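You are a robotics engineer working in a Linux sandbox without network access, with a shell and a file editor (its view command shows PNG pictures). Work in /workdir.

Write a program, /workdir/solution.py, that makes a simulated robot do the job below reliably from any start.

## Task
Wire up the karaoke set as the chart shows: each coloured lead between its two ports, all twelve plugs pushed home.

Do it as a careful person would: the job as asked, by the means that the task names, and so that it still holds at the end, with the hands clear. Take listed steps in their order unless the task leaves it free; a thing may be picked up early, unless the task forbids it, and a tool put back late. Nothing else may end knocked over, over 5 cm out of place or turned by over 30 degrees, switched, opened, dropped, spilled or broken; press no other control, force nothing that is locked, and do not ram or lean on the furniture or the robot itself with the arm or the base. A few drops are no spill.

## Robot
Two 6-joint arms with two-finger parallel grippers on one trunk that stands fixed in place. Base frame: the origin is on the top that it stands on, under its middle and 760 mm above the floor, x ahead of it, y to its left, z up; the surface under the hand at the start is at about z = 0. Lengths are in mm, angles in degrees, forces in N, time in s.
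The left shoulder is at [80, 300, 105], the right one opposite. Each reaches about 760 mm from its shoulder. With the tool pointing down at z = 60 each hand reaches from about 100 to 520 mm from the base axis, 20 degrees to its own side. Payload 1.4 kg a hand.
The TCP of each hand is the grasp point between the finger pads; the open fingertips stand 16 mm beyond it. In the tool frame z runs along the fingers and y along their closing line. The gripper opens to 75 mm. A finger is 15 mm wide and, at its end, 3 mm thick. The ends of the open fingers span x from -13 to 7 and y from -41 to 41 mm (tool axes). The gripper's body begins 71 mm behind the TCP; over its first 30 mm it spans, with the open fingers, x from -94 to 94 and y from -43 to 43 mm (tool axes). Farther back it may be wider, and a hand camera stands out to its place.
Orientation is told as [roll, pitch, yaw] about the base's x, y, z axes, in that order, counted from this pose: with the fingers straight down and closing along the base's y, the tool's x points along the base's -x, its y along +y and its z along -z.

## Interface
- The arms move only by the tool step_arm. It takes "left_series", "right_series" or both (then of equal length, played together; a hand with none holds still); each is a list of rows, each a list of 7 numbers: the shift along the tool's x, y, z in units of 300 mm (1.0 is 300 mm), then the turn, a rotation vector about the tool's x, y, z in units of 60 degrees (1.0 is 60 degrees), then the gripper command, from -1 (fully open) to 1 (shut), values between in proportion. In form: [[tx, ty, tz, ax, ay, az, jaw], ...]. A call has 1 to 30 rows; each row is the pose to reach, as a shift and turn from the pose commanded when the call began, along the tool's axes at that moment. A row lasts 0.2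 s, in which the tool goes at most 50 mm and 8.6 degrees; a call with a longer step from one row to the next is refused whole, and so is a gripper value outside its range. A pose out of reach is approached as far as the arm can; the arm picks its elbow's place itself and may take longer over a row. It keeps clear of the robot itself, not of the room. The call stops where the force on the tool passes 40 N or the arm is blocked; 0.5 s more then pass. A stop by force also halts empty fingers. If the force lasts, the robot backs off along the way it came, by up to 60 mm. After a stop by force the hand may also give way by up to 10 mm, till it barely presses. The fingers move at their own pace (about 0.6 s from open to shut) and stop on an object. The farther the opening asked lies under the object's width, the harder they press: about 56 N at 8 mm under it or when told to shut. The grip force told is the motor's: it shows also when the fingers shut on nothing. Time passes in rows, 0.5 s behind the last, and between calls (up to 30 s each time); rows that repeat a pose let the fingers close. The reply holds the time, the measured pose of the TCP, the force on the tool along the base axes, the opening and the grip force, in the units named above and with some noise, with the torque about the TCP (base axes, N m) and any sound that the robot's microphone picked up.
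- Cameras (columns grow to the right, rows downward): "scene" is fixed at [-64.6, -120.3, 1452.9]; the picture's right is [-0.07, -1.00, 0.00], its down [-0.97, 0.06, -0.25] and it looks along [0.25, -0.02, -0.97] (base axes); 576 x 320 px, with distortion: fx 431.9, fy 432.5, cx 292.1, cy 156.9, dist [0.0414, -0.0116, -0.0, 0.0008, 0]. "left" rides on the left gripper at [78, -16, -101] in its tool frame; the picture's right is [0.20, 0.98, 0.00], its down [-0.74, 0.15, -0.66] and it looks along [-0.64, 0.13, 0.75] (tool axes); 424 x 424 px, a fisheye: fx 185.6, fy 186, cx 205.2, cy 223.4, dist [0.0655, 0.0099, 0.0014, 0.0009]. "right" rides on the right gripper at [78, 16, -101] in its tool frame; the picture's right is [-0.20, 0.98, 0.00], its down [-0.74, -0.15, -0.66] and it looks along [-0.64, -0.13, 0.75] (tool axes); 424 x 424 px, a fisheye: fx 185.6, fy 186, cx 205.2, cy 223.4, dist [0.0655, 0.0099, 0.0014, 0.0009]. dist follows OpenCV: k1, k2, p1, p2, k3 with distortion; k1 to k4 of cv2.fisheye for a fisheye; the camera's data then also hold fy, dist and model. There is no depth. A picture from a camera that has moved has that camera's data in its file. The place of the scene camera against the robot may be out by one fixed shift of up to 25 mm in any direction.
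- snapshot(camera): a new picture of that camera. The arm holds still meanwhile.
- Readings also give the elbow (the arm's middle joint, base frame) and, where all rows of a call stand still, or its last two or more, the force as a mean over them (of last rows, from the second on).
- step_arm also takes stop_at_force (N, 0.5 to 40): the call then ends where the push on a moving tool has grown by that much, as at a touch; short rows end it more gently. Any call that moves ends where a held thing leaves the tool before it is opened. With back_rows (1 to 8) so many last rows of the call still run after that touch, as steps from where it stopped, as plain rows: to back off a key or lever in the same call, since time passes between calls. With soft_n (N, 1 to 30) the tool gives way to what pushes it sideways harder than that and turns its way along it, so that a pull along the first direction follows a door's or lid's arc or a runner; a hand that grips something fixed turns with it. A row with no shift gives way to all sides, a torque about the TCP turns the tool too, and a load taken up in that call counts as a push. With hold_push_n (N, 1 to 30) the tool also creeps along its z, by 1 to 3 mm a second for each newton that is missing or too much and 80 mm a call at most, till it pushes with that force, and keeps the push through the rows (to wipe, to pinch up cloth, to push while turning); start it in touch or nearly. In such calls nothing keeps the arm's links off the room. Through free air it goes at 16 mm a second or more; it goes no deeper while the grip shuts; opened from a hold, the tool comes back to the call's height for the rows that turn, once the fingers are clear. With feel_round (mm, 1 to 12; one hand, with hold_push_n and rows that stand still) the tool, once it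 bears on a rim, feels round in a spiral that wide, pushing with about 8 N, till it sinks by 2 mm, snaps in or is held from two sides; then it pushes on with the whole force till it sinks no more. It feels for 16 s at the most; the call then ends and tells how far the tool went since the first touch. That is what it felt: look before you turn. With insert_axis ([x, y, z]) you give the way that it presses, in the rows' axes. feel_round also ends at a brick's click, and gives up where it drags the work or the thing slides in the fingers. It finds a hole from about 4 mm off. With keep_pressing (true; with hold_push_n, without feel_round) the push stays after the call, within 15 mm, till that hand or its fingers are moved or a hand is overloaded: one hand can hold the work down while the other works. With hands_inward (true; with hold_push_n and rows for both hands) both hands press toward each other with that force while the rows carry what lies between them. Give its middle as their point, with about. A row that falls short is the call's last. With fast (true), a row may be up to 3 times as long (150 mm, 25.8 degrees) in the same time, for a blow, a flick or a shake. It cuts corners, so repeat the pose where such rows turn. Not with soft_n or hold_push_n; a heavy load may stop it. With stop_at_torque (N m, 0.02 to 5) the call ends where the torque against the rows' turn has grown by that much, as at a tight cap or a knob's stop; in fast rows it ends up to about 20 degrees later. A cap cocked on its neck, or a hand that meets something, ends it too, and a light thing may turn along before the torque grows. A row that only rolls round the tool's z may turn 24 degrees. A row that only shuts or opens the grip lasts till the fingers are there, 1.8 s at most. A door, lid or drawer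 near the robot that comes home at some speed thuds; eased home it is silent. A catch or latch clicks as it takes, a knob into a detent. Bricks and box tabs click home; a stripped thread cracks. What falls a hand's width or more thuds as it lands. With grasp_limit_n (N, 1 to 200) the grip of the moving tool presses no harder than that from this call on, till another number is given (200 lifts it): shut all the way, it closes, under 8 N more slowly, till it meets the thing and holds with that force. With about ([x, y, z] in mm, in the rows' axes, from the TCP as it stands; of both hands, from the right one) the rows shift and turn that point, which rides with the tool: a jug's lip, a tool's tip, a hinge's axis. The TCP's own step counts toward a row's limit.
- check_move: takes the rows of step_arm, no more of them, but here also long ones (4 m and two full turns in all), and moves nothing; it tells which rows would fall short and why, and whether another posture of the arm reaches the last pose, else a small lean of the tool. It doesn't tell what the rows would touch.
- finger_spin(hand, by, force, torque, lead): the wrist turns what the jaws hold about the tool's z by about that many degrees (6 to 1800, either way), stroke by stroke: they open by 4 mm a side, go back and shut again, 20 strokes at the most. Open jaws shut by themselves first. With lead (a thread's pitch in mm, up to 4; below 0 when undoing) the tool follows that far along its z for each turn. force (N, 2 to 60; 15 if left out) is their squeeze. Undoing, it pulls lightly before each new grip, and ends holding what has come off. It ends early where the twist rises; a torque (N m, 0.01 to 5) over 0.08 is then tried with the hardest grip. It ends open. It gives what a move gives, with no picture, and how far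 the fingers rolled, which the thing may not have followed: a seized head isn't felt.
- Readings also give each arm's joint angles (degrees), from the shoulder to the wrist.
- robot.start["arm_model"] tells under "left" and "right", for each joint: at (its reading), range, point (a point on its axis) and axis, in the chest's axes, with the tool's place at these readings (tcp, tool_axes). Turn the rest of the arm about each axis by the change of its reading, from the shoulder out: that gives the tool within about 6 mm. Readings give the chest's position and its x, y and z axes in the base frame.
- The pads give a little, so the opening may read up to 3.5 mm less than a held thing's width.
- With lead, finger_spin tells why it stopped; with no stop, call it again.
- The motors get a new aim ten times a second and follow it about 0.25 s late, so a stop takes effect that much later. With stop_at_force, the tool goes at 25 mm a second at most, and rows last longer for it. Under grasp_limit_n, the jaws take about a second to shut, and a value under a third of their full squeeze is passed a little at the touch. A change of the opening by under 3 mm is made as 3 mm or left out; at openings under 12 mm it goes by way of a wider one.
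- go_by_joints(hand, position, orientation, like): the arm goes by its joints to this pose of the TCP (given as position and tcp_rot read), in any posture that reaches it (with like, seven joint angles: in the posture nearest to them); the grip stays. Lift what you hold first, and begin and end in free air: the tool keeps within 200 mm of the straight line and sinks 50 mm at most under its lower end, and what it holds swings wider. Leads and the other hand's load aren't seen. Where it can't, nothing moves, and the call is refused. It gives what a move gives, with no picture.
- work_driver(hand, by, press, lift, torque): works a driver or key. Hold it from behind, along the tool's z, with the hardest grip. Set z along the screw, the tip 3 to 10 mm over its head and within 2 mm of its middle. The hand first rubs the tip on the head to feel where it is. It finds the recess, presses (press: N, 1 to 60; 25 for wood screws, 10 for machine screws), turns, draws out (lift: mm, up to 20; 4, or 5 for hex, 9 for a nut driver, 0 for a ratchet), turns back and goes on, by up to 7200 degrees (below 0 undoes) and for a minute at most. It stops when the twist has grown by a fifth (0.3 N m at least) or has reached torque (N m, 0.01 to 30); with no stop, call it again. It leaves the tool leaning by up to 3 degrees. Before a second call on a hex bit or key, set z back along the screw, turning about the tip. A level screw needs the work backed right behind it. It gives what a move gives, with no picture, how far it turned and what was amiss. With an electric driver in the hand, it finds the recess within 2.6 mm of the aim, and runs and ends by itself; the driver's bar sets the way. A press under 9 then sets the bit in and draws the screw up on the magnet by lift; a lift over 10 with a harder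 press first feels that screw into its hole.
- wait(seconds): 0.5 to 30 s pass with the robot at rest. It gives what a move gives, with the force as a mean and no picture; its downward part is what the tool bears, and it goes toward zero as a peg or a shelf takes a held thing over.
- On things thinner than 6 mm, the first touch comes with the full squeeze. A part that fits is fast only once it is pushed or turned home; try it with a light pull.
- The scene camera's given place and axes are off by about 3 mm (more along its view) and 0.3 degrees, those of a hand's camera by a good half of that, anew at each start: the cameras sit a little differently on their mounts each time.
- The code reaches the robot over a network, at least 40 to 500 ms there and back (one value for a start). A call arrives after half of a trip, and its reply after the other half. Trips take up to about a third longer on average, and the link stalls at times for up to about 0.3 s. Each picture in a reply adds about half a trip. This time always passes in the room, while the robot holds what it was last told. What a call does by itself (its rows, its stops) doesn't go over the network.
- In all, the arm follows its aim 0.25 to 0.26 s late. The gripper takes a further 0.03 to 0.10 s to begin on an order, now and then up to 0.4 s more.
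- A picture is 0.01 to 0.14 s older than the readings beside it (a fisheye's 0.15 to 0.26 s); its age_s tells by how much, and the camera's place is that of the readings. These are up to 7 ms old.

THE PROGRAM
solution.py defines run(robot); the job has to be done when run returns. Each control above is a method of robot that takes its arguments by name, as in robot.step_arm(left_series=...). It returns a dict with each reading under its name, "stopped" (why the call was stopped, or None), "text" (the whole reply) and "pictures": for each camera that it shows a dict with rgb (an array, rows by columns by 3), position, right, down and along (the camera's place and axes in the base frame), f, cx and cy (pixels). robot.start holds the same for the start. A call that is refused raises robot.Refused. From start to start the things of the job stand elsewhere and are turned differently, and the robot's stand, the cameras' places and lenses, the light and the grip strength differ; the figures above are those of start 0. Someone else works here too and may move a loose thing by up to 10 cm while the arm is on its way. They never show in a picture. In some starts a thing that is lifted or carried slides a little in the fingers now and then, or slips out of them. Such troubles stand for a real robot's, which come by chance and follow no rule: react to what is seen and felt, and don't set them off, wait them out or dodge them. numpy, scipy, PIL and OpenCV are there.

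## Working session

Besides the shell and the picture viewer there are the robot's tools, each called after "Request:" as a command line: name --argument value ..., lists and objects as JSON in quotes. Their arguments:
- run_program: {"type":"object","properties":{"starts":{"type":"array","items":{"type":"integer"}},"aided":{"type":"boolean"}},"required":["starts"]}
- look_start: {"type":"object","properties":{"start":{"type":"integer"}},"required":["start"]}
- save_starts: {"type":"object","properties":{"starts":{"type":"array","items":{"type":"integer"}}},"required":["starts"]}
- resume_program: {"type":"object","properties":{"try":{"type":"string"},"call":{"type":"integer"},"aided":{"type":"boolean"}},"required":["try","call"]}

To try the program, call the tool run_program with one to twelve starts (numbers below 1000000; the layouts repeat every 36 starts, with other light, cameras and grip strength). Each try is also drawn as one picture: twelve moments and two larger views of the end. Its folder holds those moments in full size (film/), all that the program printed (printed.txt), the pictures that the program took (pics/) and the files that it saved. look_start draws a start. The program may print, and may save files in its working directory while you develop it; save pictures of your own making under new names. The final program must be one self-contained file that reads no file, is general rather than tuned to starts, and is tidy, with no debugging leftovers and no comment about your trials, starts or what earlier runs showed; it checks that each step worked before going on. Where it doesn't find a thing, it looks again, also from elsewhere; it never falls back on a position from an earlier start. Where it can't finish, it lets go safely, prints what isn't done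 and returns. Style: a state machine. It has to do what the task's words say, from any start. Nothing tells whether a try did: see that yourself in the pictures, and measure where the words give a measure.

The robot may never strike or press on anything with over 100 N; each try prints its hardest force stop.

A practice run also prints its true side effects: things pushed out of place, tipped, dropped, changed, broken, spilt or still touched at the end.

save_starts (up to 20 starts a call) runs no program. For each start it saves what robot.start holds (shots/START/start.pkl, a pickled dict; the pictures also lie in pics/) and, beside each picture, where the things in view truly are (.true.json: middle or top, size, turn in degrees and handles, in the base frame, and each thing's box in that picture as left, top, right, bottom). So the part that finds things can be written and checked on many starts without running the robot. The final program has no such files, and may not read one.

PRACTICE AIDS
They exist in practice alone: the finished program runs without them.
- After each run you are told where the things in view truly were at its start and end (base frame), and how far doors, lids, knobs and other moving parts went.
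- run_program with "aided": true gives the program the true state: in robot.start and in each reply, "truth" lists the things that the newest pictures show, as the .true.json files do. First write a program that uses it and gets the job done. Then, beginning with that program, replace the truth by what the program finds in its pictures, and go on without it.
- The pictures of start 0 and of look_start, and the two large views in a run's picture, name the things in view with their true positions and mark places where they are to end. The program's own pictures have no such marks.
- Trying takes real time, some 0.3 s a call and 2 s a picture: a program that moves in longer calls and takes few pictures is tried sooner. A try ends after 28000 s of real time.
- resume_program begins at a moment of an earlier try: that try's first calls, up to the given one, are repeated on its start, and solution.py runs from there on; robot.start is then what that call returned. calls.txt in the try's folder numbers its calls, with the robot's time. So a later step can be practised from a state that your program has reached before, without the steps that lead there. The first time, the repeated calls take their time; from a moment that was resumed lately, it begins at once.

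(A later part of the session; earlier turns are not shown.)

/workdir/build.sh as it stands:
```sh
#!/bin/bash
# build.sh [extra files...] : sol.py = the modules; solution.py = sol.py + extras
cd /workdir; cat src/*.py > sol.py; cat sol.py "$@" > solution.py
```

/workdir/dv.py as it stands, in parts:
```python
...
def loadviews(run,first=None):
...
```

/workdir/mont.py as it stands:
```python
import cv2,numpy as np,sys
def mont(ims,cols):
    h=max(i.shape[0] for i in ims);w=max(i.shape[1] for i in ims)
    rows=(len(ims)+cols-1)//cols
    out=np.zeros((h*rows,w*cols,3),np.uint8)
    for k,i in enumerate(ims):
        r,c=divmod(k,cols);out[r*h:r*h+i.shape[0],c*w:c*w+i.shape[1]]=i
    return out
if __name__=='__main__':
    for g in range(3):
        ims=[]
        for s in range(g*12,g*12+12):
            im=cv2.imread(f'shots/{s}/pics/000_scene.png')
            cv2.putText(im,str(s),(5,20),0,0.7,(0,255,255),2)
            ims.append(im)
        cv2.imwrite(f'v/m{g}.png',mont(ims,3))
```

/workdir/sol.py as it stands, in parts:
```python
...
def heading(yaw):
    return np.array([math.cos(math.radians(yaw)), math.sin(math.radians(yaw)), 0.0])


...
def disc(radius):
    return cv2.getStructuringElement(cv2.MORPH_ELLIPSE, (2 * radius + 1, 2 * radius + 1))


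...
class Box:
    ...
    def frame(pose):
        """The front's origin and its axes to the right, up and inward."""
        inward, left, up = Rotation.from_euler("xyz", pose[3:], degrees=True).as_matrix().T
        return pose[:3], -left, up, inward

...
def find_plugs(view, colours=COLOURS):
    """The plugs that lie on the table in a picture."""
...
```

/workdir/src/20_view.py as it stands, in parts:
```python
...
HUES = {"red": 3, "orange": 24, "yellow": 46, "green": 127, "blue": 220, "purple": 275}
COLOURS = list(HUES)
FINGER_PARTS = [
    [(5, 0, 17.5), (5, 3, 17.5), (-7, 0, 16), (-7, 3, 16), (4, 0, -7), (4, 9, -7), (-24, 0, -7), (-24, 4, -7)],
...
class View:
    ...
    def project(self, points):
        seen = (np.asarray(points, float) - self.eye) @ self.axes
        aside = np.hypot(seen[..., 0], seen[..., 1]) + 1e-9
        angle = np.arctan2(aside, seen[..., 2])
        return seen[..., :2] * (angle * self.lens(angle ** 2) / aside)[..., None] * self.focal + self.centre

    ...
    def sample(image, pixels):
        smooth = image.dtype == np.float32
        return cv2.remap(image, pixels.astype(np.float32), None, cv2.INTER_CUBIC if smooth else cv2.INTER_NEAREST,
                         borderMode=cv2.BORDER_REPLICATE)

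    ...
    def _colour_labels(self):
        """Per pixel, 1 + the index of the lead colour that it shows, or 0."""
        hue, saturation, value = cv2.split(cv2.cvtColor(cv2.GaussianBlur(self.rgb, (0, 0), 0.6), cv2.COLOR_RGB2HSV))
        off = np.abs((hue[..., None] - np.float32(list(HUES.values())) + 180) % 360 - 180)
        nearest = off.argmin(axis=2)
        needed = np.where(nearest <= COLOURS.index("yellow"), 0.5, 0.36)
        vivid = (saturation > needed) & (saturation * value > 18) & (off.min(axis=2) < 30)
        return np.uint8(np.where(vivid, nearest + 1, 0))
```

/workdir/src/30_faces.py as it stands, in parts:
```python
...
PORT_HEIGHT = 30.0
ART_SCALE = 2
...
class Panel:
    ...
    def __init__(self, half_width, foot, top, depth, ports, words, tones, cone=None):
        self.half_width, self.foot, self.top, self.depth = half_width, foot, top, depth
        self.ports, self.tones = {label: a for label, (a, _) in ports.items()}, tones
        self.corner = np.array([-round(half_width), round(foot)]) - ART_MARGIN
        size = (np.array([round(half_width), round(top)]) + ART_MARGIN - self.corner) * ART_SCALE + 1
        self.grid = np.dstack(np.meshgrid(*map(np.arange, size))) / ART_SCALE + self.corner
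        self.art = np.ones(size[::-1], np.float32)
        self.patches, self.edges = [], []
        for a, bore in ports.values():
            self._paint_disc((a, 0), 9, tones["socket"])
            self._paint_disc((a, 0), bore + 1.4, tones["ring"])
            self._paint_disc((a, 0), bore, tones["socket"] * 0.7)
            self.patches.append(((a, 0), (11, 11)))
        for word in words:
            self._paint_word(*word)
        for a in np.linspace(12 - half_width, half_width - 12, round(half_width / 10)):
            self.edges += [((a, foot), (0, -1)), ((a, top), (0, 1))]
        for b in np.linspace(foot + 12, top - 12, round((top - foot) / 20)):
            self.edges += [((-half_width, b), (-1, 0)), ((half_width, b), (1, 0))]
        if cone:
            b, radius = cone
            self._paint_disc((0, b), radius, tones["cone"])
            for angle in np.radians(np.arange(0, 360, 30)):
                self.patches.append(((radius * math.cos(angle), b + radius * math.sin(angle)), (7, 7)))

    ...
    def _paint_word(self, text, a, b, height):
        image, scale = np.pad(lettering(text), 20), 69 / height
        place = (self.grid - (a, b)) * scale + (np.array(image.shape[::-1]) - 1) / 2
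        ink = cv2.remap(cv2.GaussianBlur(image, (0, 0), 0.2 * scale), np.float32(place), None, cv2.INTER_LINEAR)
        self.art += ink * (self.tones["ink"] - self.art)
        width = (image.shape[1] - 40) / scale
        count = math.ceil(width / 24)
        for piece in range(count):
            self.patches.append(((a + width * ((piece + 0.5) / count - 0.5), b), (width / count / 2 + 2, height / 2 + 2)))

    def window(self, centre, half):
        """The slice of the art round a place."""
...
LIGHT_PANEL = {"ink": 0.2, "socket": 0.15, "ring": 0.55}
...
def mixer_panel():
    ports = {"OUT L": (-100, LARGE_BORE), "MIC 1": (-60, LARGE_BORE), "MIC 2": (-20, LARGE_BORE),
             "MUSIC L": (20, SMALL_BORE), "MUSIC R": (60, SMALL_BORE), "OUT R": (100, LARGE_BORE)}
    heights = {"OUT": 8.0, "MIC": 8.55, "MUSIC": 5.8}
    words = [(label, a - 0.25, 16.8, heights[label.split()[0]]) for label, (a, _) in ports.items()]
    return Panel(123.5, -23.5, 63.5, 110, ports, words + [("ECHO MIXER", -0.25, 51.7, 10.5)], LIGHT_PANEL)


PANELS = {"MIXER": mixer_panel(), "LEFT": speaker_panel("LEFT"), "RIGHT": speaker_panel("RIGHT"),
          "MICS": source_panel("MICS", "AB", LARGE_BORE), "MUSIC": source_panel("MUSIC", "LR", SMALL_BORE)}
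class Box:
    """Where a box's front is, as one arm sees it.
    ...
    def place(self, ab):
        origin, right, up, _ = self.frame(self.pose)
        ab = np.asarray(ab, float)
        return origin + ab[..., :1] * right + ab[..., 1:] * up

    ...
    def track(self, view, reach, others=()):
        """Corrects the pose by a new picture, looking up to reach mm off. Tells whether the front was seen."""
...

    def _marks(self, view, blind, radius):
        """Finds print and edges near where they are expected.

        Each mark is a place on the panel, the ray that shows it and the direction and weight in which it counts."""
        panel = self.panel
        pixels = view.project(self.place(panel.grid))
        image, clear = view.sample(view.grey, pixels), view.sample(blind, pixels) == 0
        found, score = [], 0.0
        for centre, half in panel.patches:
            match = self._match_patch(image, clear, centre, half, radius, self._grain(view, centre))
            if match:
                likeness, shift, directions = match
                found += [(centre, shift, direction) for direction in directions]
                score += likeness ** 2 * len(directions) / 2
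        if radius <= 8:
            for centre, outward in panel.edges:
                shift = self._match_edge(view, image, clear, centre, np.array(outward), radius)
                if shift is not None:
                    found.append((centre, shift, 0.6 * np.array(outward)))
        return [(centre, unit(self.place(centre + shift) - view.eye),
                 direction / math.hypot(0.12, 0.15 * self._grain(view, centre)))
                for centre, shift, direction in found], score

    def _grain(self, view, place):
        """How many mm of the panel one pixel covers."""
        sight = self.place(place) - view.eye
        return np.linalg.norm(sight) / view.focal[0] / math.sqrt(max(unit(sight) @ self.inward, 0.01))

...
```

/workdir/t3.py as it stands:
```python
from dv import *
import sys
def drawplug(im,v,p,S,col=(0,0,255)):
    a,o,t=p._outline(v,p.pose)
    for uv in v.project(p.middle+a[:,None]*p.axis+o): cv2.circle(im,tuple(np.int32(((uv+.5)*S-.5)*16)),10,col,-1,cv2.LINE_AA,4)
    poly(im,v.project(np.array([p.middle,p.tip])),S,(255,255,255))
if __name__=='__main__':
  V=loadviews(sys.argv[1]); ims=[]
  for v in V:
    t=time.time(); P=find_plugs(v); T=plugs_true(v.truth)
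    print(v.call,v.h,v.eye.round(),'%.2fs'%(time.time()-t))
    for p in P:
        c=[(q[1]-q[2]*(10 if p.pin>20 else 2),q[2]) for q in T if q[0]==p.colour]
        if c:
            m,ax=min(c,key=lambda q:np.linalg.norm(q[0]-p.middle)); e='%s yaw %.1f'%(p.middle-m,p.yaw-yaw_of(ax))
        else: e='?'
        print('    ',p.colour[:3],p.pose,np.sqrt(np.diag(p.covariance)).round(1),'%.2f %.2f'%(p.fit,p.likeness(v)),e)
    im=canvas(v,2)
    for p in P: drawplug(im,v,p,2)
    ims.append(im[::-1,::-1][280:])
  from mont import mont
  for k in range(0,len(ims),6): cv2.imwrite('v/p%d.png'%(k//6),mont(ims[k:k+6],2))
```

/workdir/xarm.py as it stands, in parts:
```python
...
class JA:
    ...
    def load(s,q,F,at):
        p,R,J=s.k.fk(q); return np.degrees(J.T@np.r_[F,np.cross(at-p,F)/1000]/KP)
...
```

View /workdir/v/a.png

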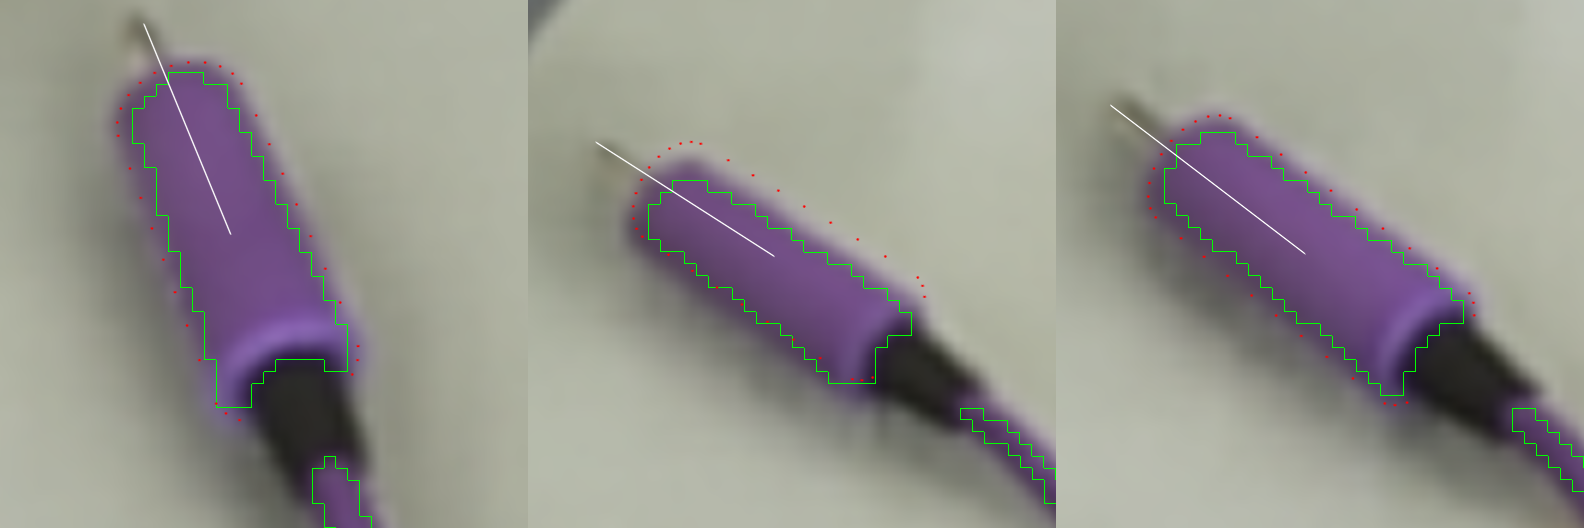

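```bash
cd /workdir && python3 - <<'EOF'
import re
s=open('src/20_view.py').read()
s=s.replace('''COLOURS = list(HUES)
''','''LEAST_SATURATION = {"red": 0.45, "orange": 0.5, "yellow": 0.5, "green": 0.28, "blue": 0.38, "purple": 0.22}
COLOURS = list(HUES)
''')
s=s.replace('''np.where(nearest <= COLOURS.index("yellow"), 0.5, 0.36)''','''np.array([LEAST_SATURATION[colour] for colour in COLOURS])[nearest]''')
open('src/20_view.py','w').write(s)

s=open('src/30_faces.py').read()
s=s.replace('''        for word in words:
            self._paint_word(*word)
''','''        self.title = [self._paint_word(*word) for word in words][0]
''')
s=s.replace('''(width / count / 2 + 2, height / 2 + 2)))
''','''(width / count / 2 + 2, height / 2 + 2)))
        return self.window((a, b), (max(width / 2 + 3, 24), height / 2 + 2))
''')
s=s.replace('''ports, words + [("ECHO MIXER", -0.25, 51.7, 10.5)], LIGHT_PANEL)''','''ports, [("ECHO MIXER", -0.25, 51.7, 10.5)] + words, LIGHT_PANEL)''')
s=s.replace('''    def _marks(self, view, blind, radius):''','''    def title_likeness(self, view):
        """How well the title reads as this box's, from -1 to 1."""
        panel = self.panel
        places = panel.grid[panel.title]
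        pixels = view.project(self.place(places))
        clear = view.sample(view.hidden, pixels) == 0
        if clear.mean() < 0.7:
            return 0.0
        art = cv2.GaussianBlur(panel.art, (0, 0), 0.7 * self._grain(view, places.mean(axis=(0, 1))) * ART_SCALE)[panel.title]
        image = view.sample(view.grey, pixels)
        return np.corrcoef(*[(part - part.mean(axis=1, keepdims=True))[clear] for part in (art, image)])[0, 1]

    def _marks(self, view, blind, radius):''')
s+='''def fine_detail(image):
    """What is left of a picture of 2 mm a pixel without its grain and its shading."""
    return cv2.GaussianBlur(image, (0, 0), 1.3) - cv2.GaussianBlur(image, (0, 0), 4)


def find_boxes(view, names):
    """Searches a picture for the fronts of boxes that stand on the table and face the robot."""
    patterns, hits = {}, {name: [] for name in names}
    for name in names:
        panel = PANELS[name]
        half = np.array([panel.half_width, (panel.top - panel.foot) / 2]) - 5
        window = panel.window((0, (panel.top + panel.foot) / 2), half)
        thinned = np.s_[::2 * ART_SCALE, ::2 * ART_SCALE]
        patterns[name] = (fine_detail(cv2.blur(panel.art, (3, 3))[window][thinned]), panel.grid[window][0, 0])
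    a, b = np.meshgrid(np.arange(-320, 321, 2.0), np.arange(-42, 165, 2.0))
    shade = np.log(view.grey.clip(0) + 25)
    blind = view.hidden | cv2.dilate(np.uint8(view.colour > 0), disc(1))
    for yaw, distance in product(range(-24, 25, 8), np.geomspace(150, 400, 26)):
        plane = Box(names[0], [*(view.eye + distance * heading(yaw))[:2], PORT_HEIGHT, 0, 0, yaw])
        coarse = view.project(plane.place(np.dstack([a, b])[::4, ::4]))
        pixels = view.sample(np.float32(coarse), np.dstack([a - a[0, 0], b - b[0, 0]]) / 8)
        detail = fine_detail(view.sample(shade, pixels)) * (cv2.dilate(view.sample(blind, pixels), disc(4)) == 0)
        for name, (pattern, corner) in patterns.items():
            strip = detail[:len(pattern) + 22]
            power = cv2.matchTemplate(strip ** 2, np.ones_like(pattern), cv2.TM_CCORR) + 2e-4 * pattern.size
            scores = cv2.matchTemplate(strip, pattern, cv2.TM_CCORR) / np.sqrt(power * np.sum(pattern ** 2))
            row, column = np.unravel_index(scores.argmax(), scores.shape)
            hits[name].append((scores.max(), [*plane.place([a[row, column], b[row, column]] - corner), 0, 0, yaw]))
    found = []
    for name in names:
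        tried = []
        for score, pose in sorted(hits[name], reverse=True):
            if score < 0.3 or len(tried) == 3:
                break
            if all(np.linalg.norm(np.subtract(pose, other)[:2]) > 30 for other in tried):
                tried.append(pose)
                box = Box(name, pose)
                if box.track(view, 8) and box.title_likeness(view) > 0.75:
                    box.found = score
                    found.append(box)
                    break
    return [box for box in found if not any(
        np.linalg.norm(other.pose[:3] - box.pose[:3]) < 60 and other.title_likeness(view) > box.title_likeness(view)
        for other in found)]


'''
open('src/30_faces.py','w').write(s)
EOF
./build.sh
cat > t5.py <<'EOF'
from t3 import *
V=loadviews(sys.argv[1]); out=[]
for v in V[2:]:
    t=time.time(); B=find_boxes(v,list(PANELS)); P=find_plugs(v)
    print(v.call,v.h,v.eye.round(),'%.2fs'%(time.time()-t),' '.join('%s%.2f'%(p.colour[:2],p.fit) for p in P))
    for b in B: print('    ',b.name,b.pose.round(1),np.sqrt(np.diag(b.covariance)).round(1),'found %.2f score %.1f title %.2f'%(b.found,b.score,b.title_likeness(v)))
    out.append((v.h,v.call,v.read,v.eye,[(b.name,b.pose,b.covariance) for b in B],[(p.colour,p.pose,p.covariance,p.fit) for p in P]))
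pickle.dump(out,open('obs_%s.pkl'%sys.argv[1],'wb'))
EOF
python3 t5.py 005_start9
```

```text
3 left [192. 281. 239.] 2.15s or0.50 ye0.89 ye0.53 gr0.97 bl0.94
     MICS [409.5  81.2  35.4  -0.8   0.4   3.7] [1.1 1.1 1.  0.3 0.3 0.3] found 0.79 score 5.3 title 0.93
4 right [ 194. -281.  239.] 1.96s re1.00 re1.00 or0.92 ye1.00 bl0.97 pu0.97 pu0.92
     MIXER [ 355.8 -152.5   28.3   -2.9   -2.7    5.2] [0.2 0.2 0.3 0.1 0.1 0.1] found 0.79 score 20.0 title 0.92
     MUSIC [ 522.5 -290.9   40.    -3.2   -1.5    2.1] [2.6 0.4 1.5 0.6 0.8 1.2] found 0.78 score 4.2 title 0.77
6 left [212. 248. 199.] 2.68s ye0.94 ye0.50 gr0.94 bl0.92
     MICS [409.7  79.9  33.8  -1.   -0.1   3.6] [0.8 0.8 0.7 0.3 0.3 0.3] found 0.82 score 5.3 title 0.94
7 right [ 190. -132.  201.] 2.16s re1.00 or0.94 ye0.89 gr0.97 bl1.00 pu0.97
     MIXER [ 363.3 -137.1   34.2   -0.6   -2.     5.5] [0.1 0.1 0.1 0.1 0.1 0.1] found 0.73 score 19.3 title 0.92
     RIGHT [ 523.7 -493.3   45.2   -0.8   -3.5   -6.4] [1.6 1.5 0.4 0.6 0.9 1.5] found 0.42 score 4.6 title 0.92
     MICS [388.2  95.6  35.8  -1.5  -3.3   6. ] [1.  1.2 0.8 0.3 0.4 0.3] found 0.86 score 5.2 title 0.94
9 left [202. 245. 120.] 2.15s or0.61 ye1.00 gr0.97 bl0.85
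     MICS [406.9  82.   34.4  -0.9   1.5   4. ] [1.  0.8 0.3 0.2 0.4 0.3] found 0.87 score 5.4 title 0.95
10 right [ 180. -132.  119.] 2.10s re1.00 or0.94 ye0.97 gr1.00 bl1.00 pu1.00
     MIXER [ 359.  -137.7   38.2   -1.3   -0.     4.8] [0.1 0.1 0.1 0.1 0.3 0.1] found 0.78 score 19.0 title 0.90
     RIGHT [ 513.3 -494.1   53.1   -0.4   -2.6   -8. ] [1.2 1.4 0.2 0.5 0.7 0.7] found 0.36 score 7.2 title 0.92
     MICS [382.7  88.9  36.3  -2.   -3.7   5.4] [0.9 1.  0.4 0.3 0.5 0.4] found 0.89 score 5.2 title 0.94
12 left [234. 226. 108.] 2.23s ye0.97 gr0.88 bl0.89
     MICS [407.8  81.4  33.7  -1.5   0.5   3.7] [0.8 0.6 0.3 0.3 0.5 0.3] found 0.85 score 5.3 title 0.95
13 right [ 171. -217.  128.] 2.53s re0.97 or0.91 ye0.91 gr0.94 bl0.94 pu0.97
     RIGHT [ 493.  -481.4   54.9    0.1   -1.5   -2.3] [0.8 0.7 0.2 0.4 0.5 0.3] found 0.47 score 6.8 title 0.90
     MICS [384.2  87.4  33.   -2.8  -2.7   5.2] [1.7 2.6 0.7 0.4 0.7 0.5] found 0.62 score 5.1 title 0.92
15 left [234. 224. 148.] 2.03s ye1.00 gr0.85 bl0.94
     LEFT [437.4 230.9  29.3  -1.5  -0.2   0.5] [0.3 0.2 0.1 0.1 0.3 0.4] found 0.58 score 7.2 title 0.92
     MICS [408.8  78.9  34.2  -1.8   0.1   3.1] [0.8 0.7 0.4 0.2 0.4 0.3] found 0.81 score 5.2 title 0.94
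16 right [ 175. -222.  158.] 2.32s re1.00 or0.91 ye0.91 bl0.94 pu1.00
     MICS [388.1  89.9  26.8  -2.7  -1.4   5.7] [1.6 2.5 1.  0.5 0.8 0.7] found 0.42 score 4.0 title 0.91
18 left [218. 157. 149.] 2.47s or0.58 ye1.00 gr0.97 bl0.89
     MICS [411.4  77.8  31.7  -1.8  -0.8   3.1] [1.1 0.5 0.6 0.3 0.7 0.5] found 0.68 score 5.2 title 0.96
19 right [ 172. -112.  120.] 2.18s re1.00 or0.88 ye1.00 gr1.00 bl1.00 pu0.84
21 left [215. 294. 149.] 2.23s or0.56 ye0.94 gr0.88 bl0.88
     MICS [406.   85.1  36.   -1.4   0.7   3.9] [1.1 1.2 0.6 0.3 0.4 0.3] found 0.83 score 5.2 title 0.94
22 right [176. -82. 187.] 2.38s re1.00 or1.00 ye0.91 gr0.97 bl1.00 pu1.00
     MIXER [ 363.9 -132.1   34.6    0.1   -1.4    5.6] [0.2 0.1 0.1 0.1 0.2 0.1] found 0.66 score 18.9 title 0.93
     MICS [389.8 102.8  37.   -0.8  -2.3   6.2] [0.9 0.9 0.6 0.3 0.4 0.3] found 0.85 score 5.2 title 0.94
24 left [198. 150. 231.] 2.58s ye0.90 ye0.92 gr0.92 gr0.89 bl0.75
25 right [ 193. -362.  201.] 2.33s re1.00 re1.00 or0.92 pu0.94 pu1.00
     MIXER [ 345.3 -159.2   20.2   -4.    -2.4    5.2] [0.3 0.4 0.3 0.1 0.2 0.1] found 0.76 score 18.9 title 0.86
27 left [213. 135. 118.] 2.32s ye0.97 ye0.69 gr0.94 bl0.79
28 right [ 228. -381.  123.] 1.58s pu0.85
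30 left [220.  77. 109.] 2.31s or0.53 ye0.94 gr0.94 bl0.92
     MICS [405.7  78.5  29.   -1.5   3.8   3.5] [0.6 0.1 0.2 0.2 1.  0.5] found 0.73 score 5.4 title 0.96
31 right [ 231. -362.  136.] 1.36s re0.96 pu0.89
     MUSIC [ 503.5 -300.4   33.8   -5.     0.5    1.6] [1.  0.3 0.4 0.3 0.9 0.9] found 0.70 score 6.2 title 0.79
33 left [222.  73. 138.] 2.36s or0.55 ye1.00 gr0.90
     MICS [406.3  77.6  29.   -1.9   1.5   2.6] [0.4 0.1 0.2 0.2 0.6 0.3] found 0.80 score 5.3 title 0.97
34 right [ 208. -452.  138.] 2.27s pu0.86 pu0.93
36 left [208. 146. 129.] 2.33s ye1.00 ye0.94 ye0.68 gr0.94 gr1.00
     MICS [403.5  80.6  31.2  -0.8   2.5   4.7] [0.9 0.4 0.4 0.3 0.6 0.4] found 0.66 score 4.3 title 0.96
37 right [ 220. -453.  150.] 2.00s re0.97 or0.92 pu1.00
39 left [209.  29. 139.] 1.67s ye0.94 ye0.54 gr0.97 bl0.74
     MICS [405.5  78.3  28.7  -2.3   2.2   2.1] [0.4 0.1 0.2 0.2 0.5 0.3] found 0.70 score 5.2 title 0.96
40 right [ 240. -543.  110.] 1.95s re0.74 pu0.89
42 left [191.  45. 218.] 2.68s ye0.94 ye0.97 gr0.95 gr1.00 bl1.00 bl0.89
     MIXER [ 361.2 -153.1   36.5   -1.6    1.2    1.7] [0.3 0.3 0.3 0.1 0.1 0.1] found 0.67 score 19.2 title 0.87
     MICS [404.3  79.6  28.3  -1.8   1.3   3.1] [0.7 0.2 0.6 0.3 0.4 0.4] found 0.87 score 5.3 title 0.94
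43 right [ 234. -542.  146.] 2.52s pu0.93
45 left [174. 265. 132.] 2.49s or0.53 ye0.87 gr0.97 bl0.88
     MICS [407.4  84.9  34.3  -0.9   1.6   4.4] [1.  0.8 0.4 0.2 0.5 0.3] found 0.87 score 5.3 title 0.94
46 right [ 212. -601.  153.] 3.00s re1.00 pu1.00
     MUSIC [ 484.4 -311.9    8.8   -6.2   -1.1    2.7] [1.6 1.9 0.8 0.3 0.7 0.5] found 0.41 score 6.1 title 0.75
48 left [199. 238. 228.] 2.23s ye0.91 gr0.88 gr0.97 bl1.00
     MICS [410.1  80.2  31.1  -0.9   1.3   3.9] [1.4 1.2 1.3 0.4 0.4 0.4] found 0.76 score 5.3 title 0.94
49 right [ 203. -543.  231.] 2.00s re0.97 or1.00 pu0.81 pu1.00
51 left [173. 186. 270.] 1.95s ye0.89 ye0.50 gr1.00 bl0.83
     LEFT [434.7 228.8  27.6  -1.7  -0.1   1.1] [0.4 0.2 0.4 0.1 0.2 0.4] found 0.66 score 8.6 title 0.89
     MICS [407.8  76.4  31.8  -1.1   1.1   3.3] [1.  0.5 1.  0.4 0.3 0.4] found 0.81 score 5.4 title 0.95
52 right [ 171. -383.  270.] 2.33s re0.96 re1.00 or0.97 pu1.00 pu0.92
     MIXER [ 348.  -169.1   16.3   -5.3   -2.3    5.1] [0.4 0.5 0.6 0.2 0.2 0.2] found 0.71 score 15.5 title 0.85
```

```bash
cd /workdir && cat > t6.py <<'EOF'
from t3 import *
V=loadviews('005_start9'); ims=[]
for c,n,pose in ((31,'MUSIC',[503.5,-300.4,33.8,-5,.5,1.6]),(28,'MUSIC',[503.5,-300.4,33.8,-5,.5,1.6]),(46,'MUSIC',[484.4,-311.9,8.8,-6.2,-1.1,2.7]),(30,'MICS',[405.7,78.5,29,-1.5,3.8,3.5])):
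    v=[v for v in V if v.call==c][0]; b=Box(n,pose); print(b.track(v,8),b.pose,b.score,b.title_likeness(v))
    im=v.sample(v.grey,v.project(b.place(b.panel.grid))); art=cv2.GaussianBlur(b.panel.art,(0,0),2)*55
    ims.append(np.hstack([im,art])[::-1])
cv2.imwrite('v/a.png',cv2.resize(np.vstack(ims)*1.5,None,fx=1.7,fy=1.7))
EOF
python3 t6.py
```

```text
True [ 503.29 -300.42   33.81   -5.03    0.39    1.42] 6.233775 0.7883826898797663
True [ 501.24 -300.67   34.94   -3.62   -0.21    3.63] 1.6137741 0.0
True [ 484.07 -312.23    8.94   -6.24   -1.19    2.65] 6.133466 0.7499904843339859
True [400.77  77.77  29.71  -0.91  11.53   9.37] 4.579941 0.952829032505884[ WARN:0@2.323] global loadsave.cpp:1063 imwrite_ Unsupported depth image for selected encoder is fallbacked to CV_8U.
```

View /workdir/v/a.png

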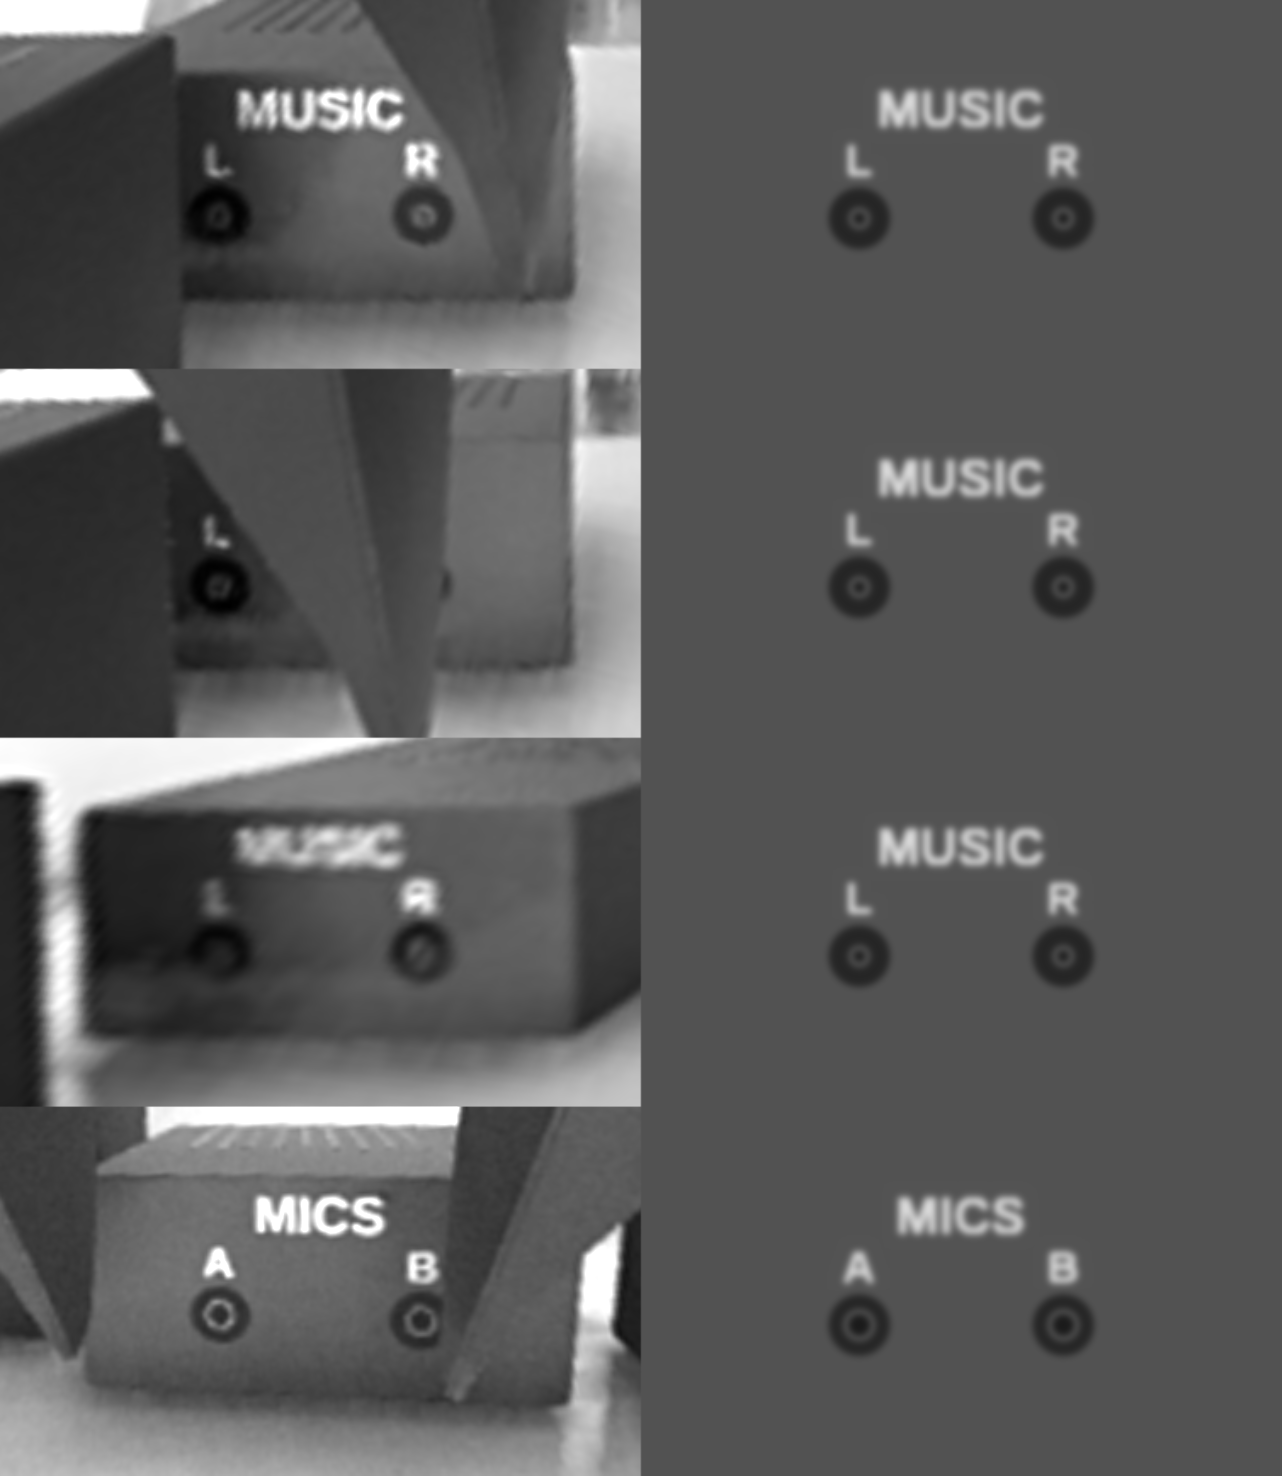

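```bash
cd /workdir && cat ortho.py | head -30; cat > t7.py <<'EOF'
import cv2,json,numpy as np
from mont import mont
def ortho(f,z=70,S=.42):
    c=json.load(open(f+'.json')); im=cv2.imread(f+'.png')
    y,x=np.meshgrid(np.arange(720,-720,-1/S),np.arange(680,180,-1/S))
    P=np.dstack([x,y,0*x+z])-c['position']; R=np.array([c['right'],c['down'],c['along']]); q=P@R.T; u=q[...,:2]/q[...,2:]; r2=(u**2).sum(-1,keepdims=True)
    u=u*(1+c['dist'][0]*r2+c['dist'][1]*r2**2)*[c['f'],c['fy']]+[c['cx'],c['cy']]
    return np.uint8(255*(cv2.remap(im,np.float32(u),None,cv2.INTER_CUBIC)/255.)**.6)
if __name__=='__main__':
  for k in (0,1):
    ims=[]
    for s in range(18*k,18*k+18):
        im=ortho(f'shots/{s}/pics/000_scene'); cv2.putText(im,str(s),(5,20),0,.7,(0,0,255),2); ims.append(im)
    cv2.imwrite(f'v/o{k}.png',mont(ims,3))
EOF
python3 t7.py
cat > t8.py <<'EOF'
from t3 import *
V=loadviews('005_start9')
v=[v for v in V if v.call==30][0]; b=Box('MICS',[405.7,78.5,29,-1.5,3.8,3.5])
blind = v.hidden | cv2.dilate(np.uint8(v.colour > 0), disc(2))
for r in (8,4,2.5):
    m,s=b._marks(v,blind,r); o,ri,up,n=b.frame(b.pose); print(r,s)
    for c,ray,w in m:
        h=v.eye-o+ray*((o-v.eye)@n/(ray@n)); print('   ',np.array(c),np.array([h@ri,h@up])-c,w)
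EOF
python3 t8.py
```

```text
from cam import *
from mont import mont
xs=np.arange(700,50,-2.5);ys=np.arange(800,-750,-2.5)
X,Y=np.meshgrid(xs,ys,indexing='ij');P=np.stack([X,Y,0*X],-1)
for g in range(2):
  ims=[]
  for s in range(g*18,g*18+18):
    c=load(f'shots/{s}/pics/000_scene'); im=c.warp(P)[...,::-1].copy()
    for x in (300,400,500): cv2.line(im,(0,int((700-x)/2.5)),(620,int((700-x)/2.5)),(0,255,255) if x==400 else (255,255,0),1)
    for y in range(-600,800,300): cv2.line(im,(int((800-y)/2.5),230),(int((800-y)/2.5),260),(0,0,255),1)
    cv2.putText(im,str(s),(5,20),0,0.7,(0,255,255),2); ims.append(im)
  cv2.imwrite(f'v/o{g}.png',mont(ims,3))
8 5.1433163
    [-30   0] [0.16 0.77] [-3.38  0.4 ]
    [-30   0] [0.16 0.77] [0.4  3.38]
    [30  0] [0.09 0.78] [-1.77  0.12]
    [30  0] [0.09 0.78] [0.12 1.77]
    [-9.81 32.2 ] [-0.05  0.07] [-0.03 -5.04]
    [-9.81 32.2 ] [-0.05  0.07] [-5.04  0.03]
    [ 9.31 32.2 ] [0.05 0.06] [-4.97  0.72]
    [ 9.31 32.2 ] [0.05 0.06] [0.72 4.97]
    [-30.25  17.  ] [-0.13  0.16] [ 0.34 -4.92]
    [-30.25  17.  ] [-0.13  0.16] [-4.92 -0.34]
    [29.75 17.  ] [0.1  0.15] [ 0.57 -3.27]
    [29.75 17.  ] [0.1  0.15] [-3.27 -0.57]
    [-41.53 -24.5 ] [ 0.03 -6.17] [ 0.   -2.74]
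    [-20.77 -24.5 ] [-0.23 -5.48] [ 0.   -2.77]
    [  0.  -24.5] [ 0.   -6.28] [ 0.   -2.77]
    [ 74.3 -12.5] [-0.14  0.  ] [2.63 0.  ]
4 5.369078
    [-30   0] [0.18 0.72] [-2.06 -2.55]
    [-30   0] [0.18 0.72] [-2.55  2.06]
    [30  0] [0.27 0.79] [-0.43 -2.73]
    [30  0] [0.27 0.79] [-2.73  0.43]
    [-9.81 32.2 ] [-0.04  0.07] [ 0.   -5.04]
    [-9.81 32.2 ] [-0.04  0.07] [-5.04 -0.  ]
    [ 9.31 32.2 ] [0.03 0.06] [-4.97  0.73]
    [ 9.31 32.2 ] [0.03 0.06] [0.73 4.97]
    [-30.25  17.  ] [-0.13  0.16] [ 0.32 -4.92]
    [-30.25  17.  ] [-0.13  0.16] [-4.92 -0.32]
    [29.75 17.  ] [0.11 0.17] [ 0.11 -3.32]
    [29.75 17.  ] [0.11 0.17] [-3.32 -0.11]
    [-62.3 -24.5] [-0.2  -0.47] [ 0.   -2.68]
    [-41.53  44.4 ] [ 0.03 -0.29] [0.   3.01]
    [-20.77  44.4 ] [-0.23 -0.18] [0.   3.05]
    [ 0.  44.4] [ 0.   -0.31] [0.   3.05]
    [20.77 44.4 ] [ 0.23 -0.46] [0.   3.02]
    [ 62.3 -24.5] [ 0.2  -0.39] [ 0.   -2.62]
    [ 74.3 -12.5] [-0.14  0.  ] [2.63 0.  ]
2.5 5.360117
    [-30   0] [0.18 0.72] [-2.06 -2.55]
    [-30   0] [0.18 0.72] [-2.55  2.06]
    [30  0] [0.27 0.81] [ 0.21 -2.68]
    [30  0] [0.27 0.81] [-2.68 -0.21]
    [-9.81 32.2 ] [-0.04  0.07] [ 0.   -5.04]
    [-9.81 32.2 ] [-0.04  0.07] [-5.04 -0.  ]
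    [ 9.31 32.2 ] [0.03 0.06] [-4.97  0.73]
    [ 9.31 32.2 ] [0.03 0.06] [0.73 4.97]
    [-30.25  17.  ] [-0.13  0.16] [ 0.32 -4.92]
    [-30.25  17.  ] [-0.13  0.16] [-4.92 -0.32]
    [29.75 17.  ] [0.11 0.17] [ 0.11 -3.32]
    [29.75 17.  ] [0.11 0.17] [-3.32 -0.11]
    [-62.3 -24.5] [-0.2  -0.47] [ 0.   -2.68]
    [-41.53  44.4 ] [ 0.03 -0.29] [0.   3.01]
    [-20.77  44.4 ] [-0.23 -0.18] [0.   3.05]
    [ 0.  44.4] [ 0.   -0.31] [0.   3.05]
    [20.77 44.4 ] [ 0.23 -0.46] [0.   3.02]
    [ 62.3 -24.5] [ 0.2  -0.39] [ 0.   -2.62]
    [ 74.3 -12.5] [-0.14  0.  ] [2.63 0.  ]
```

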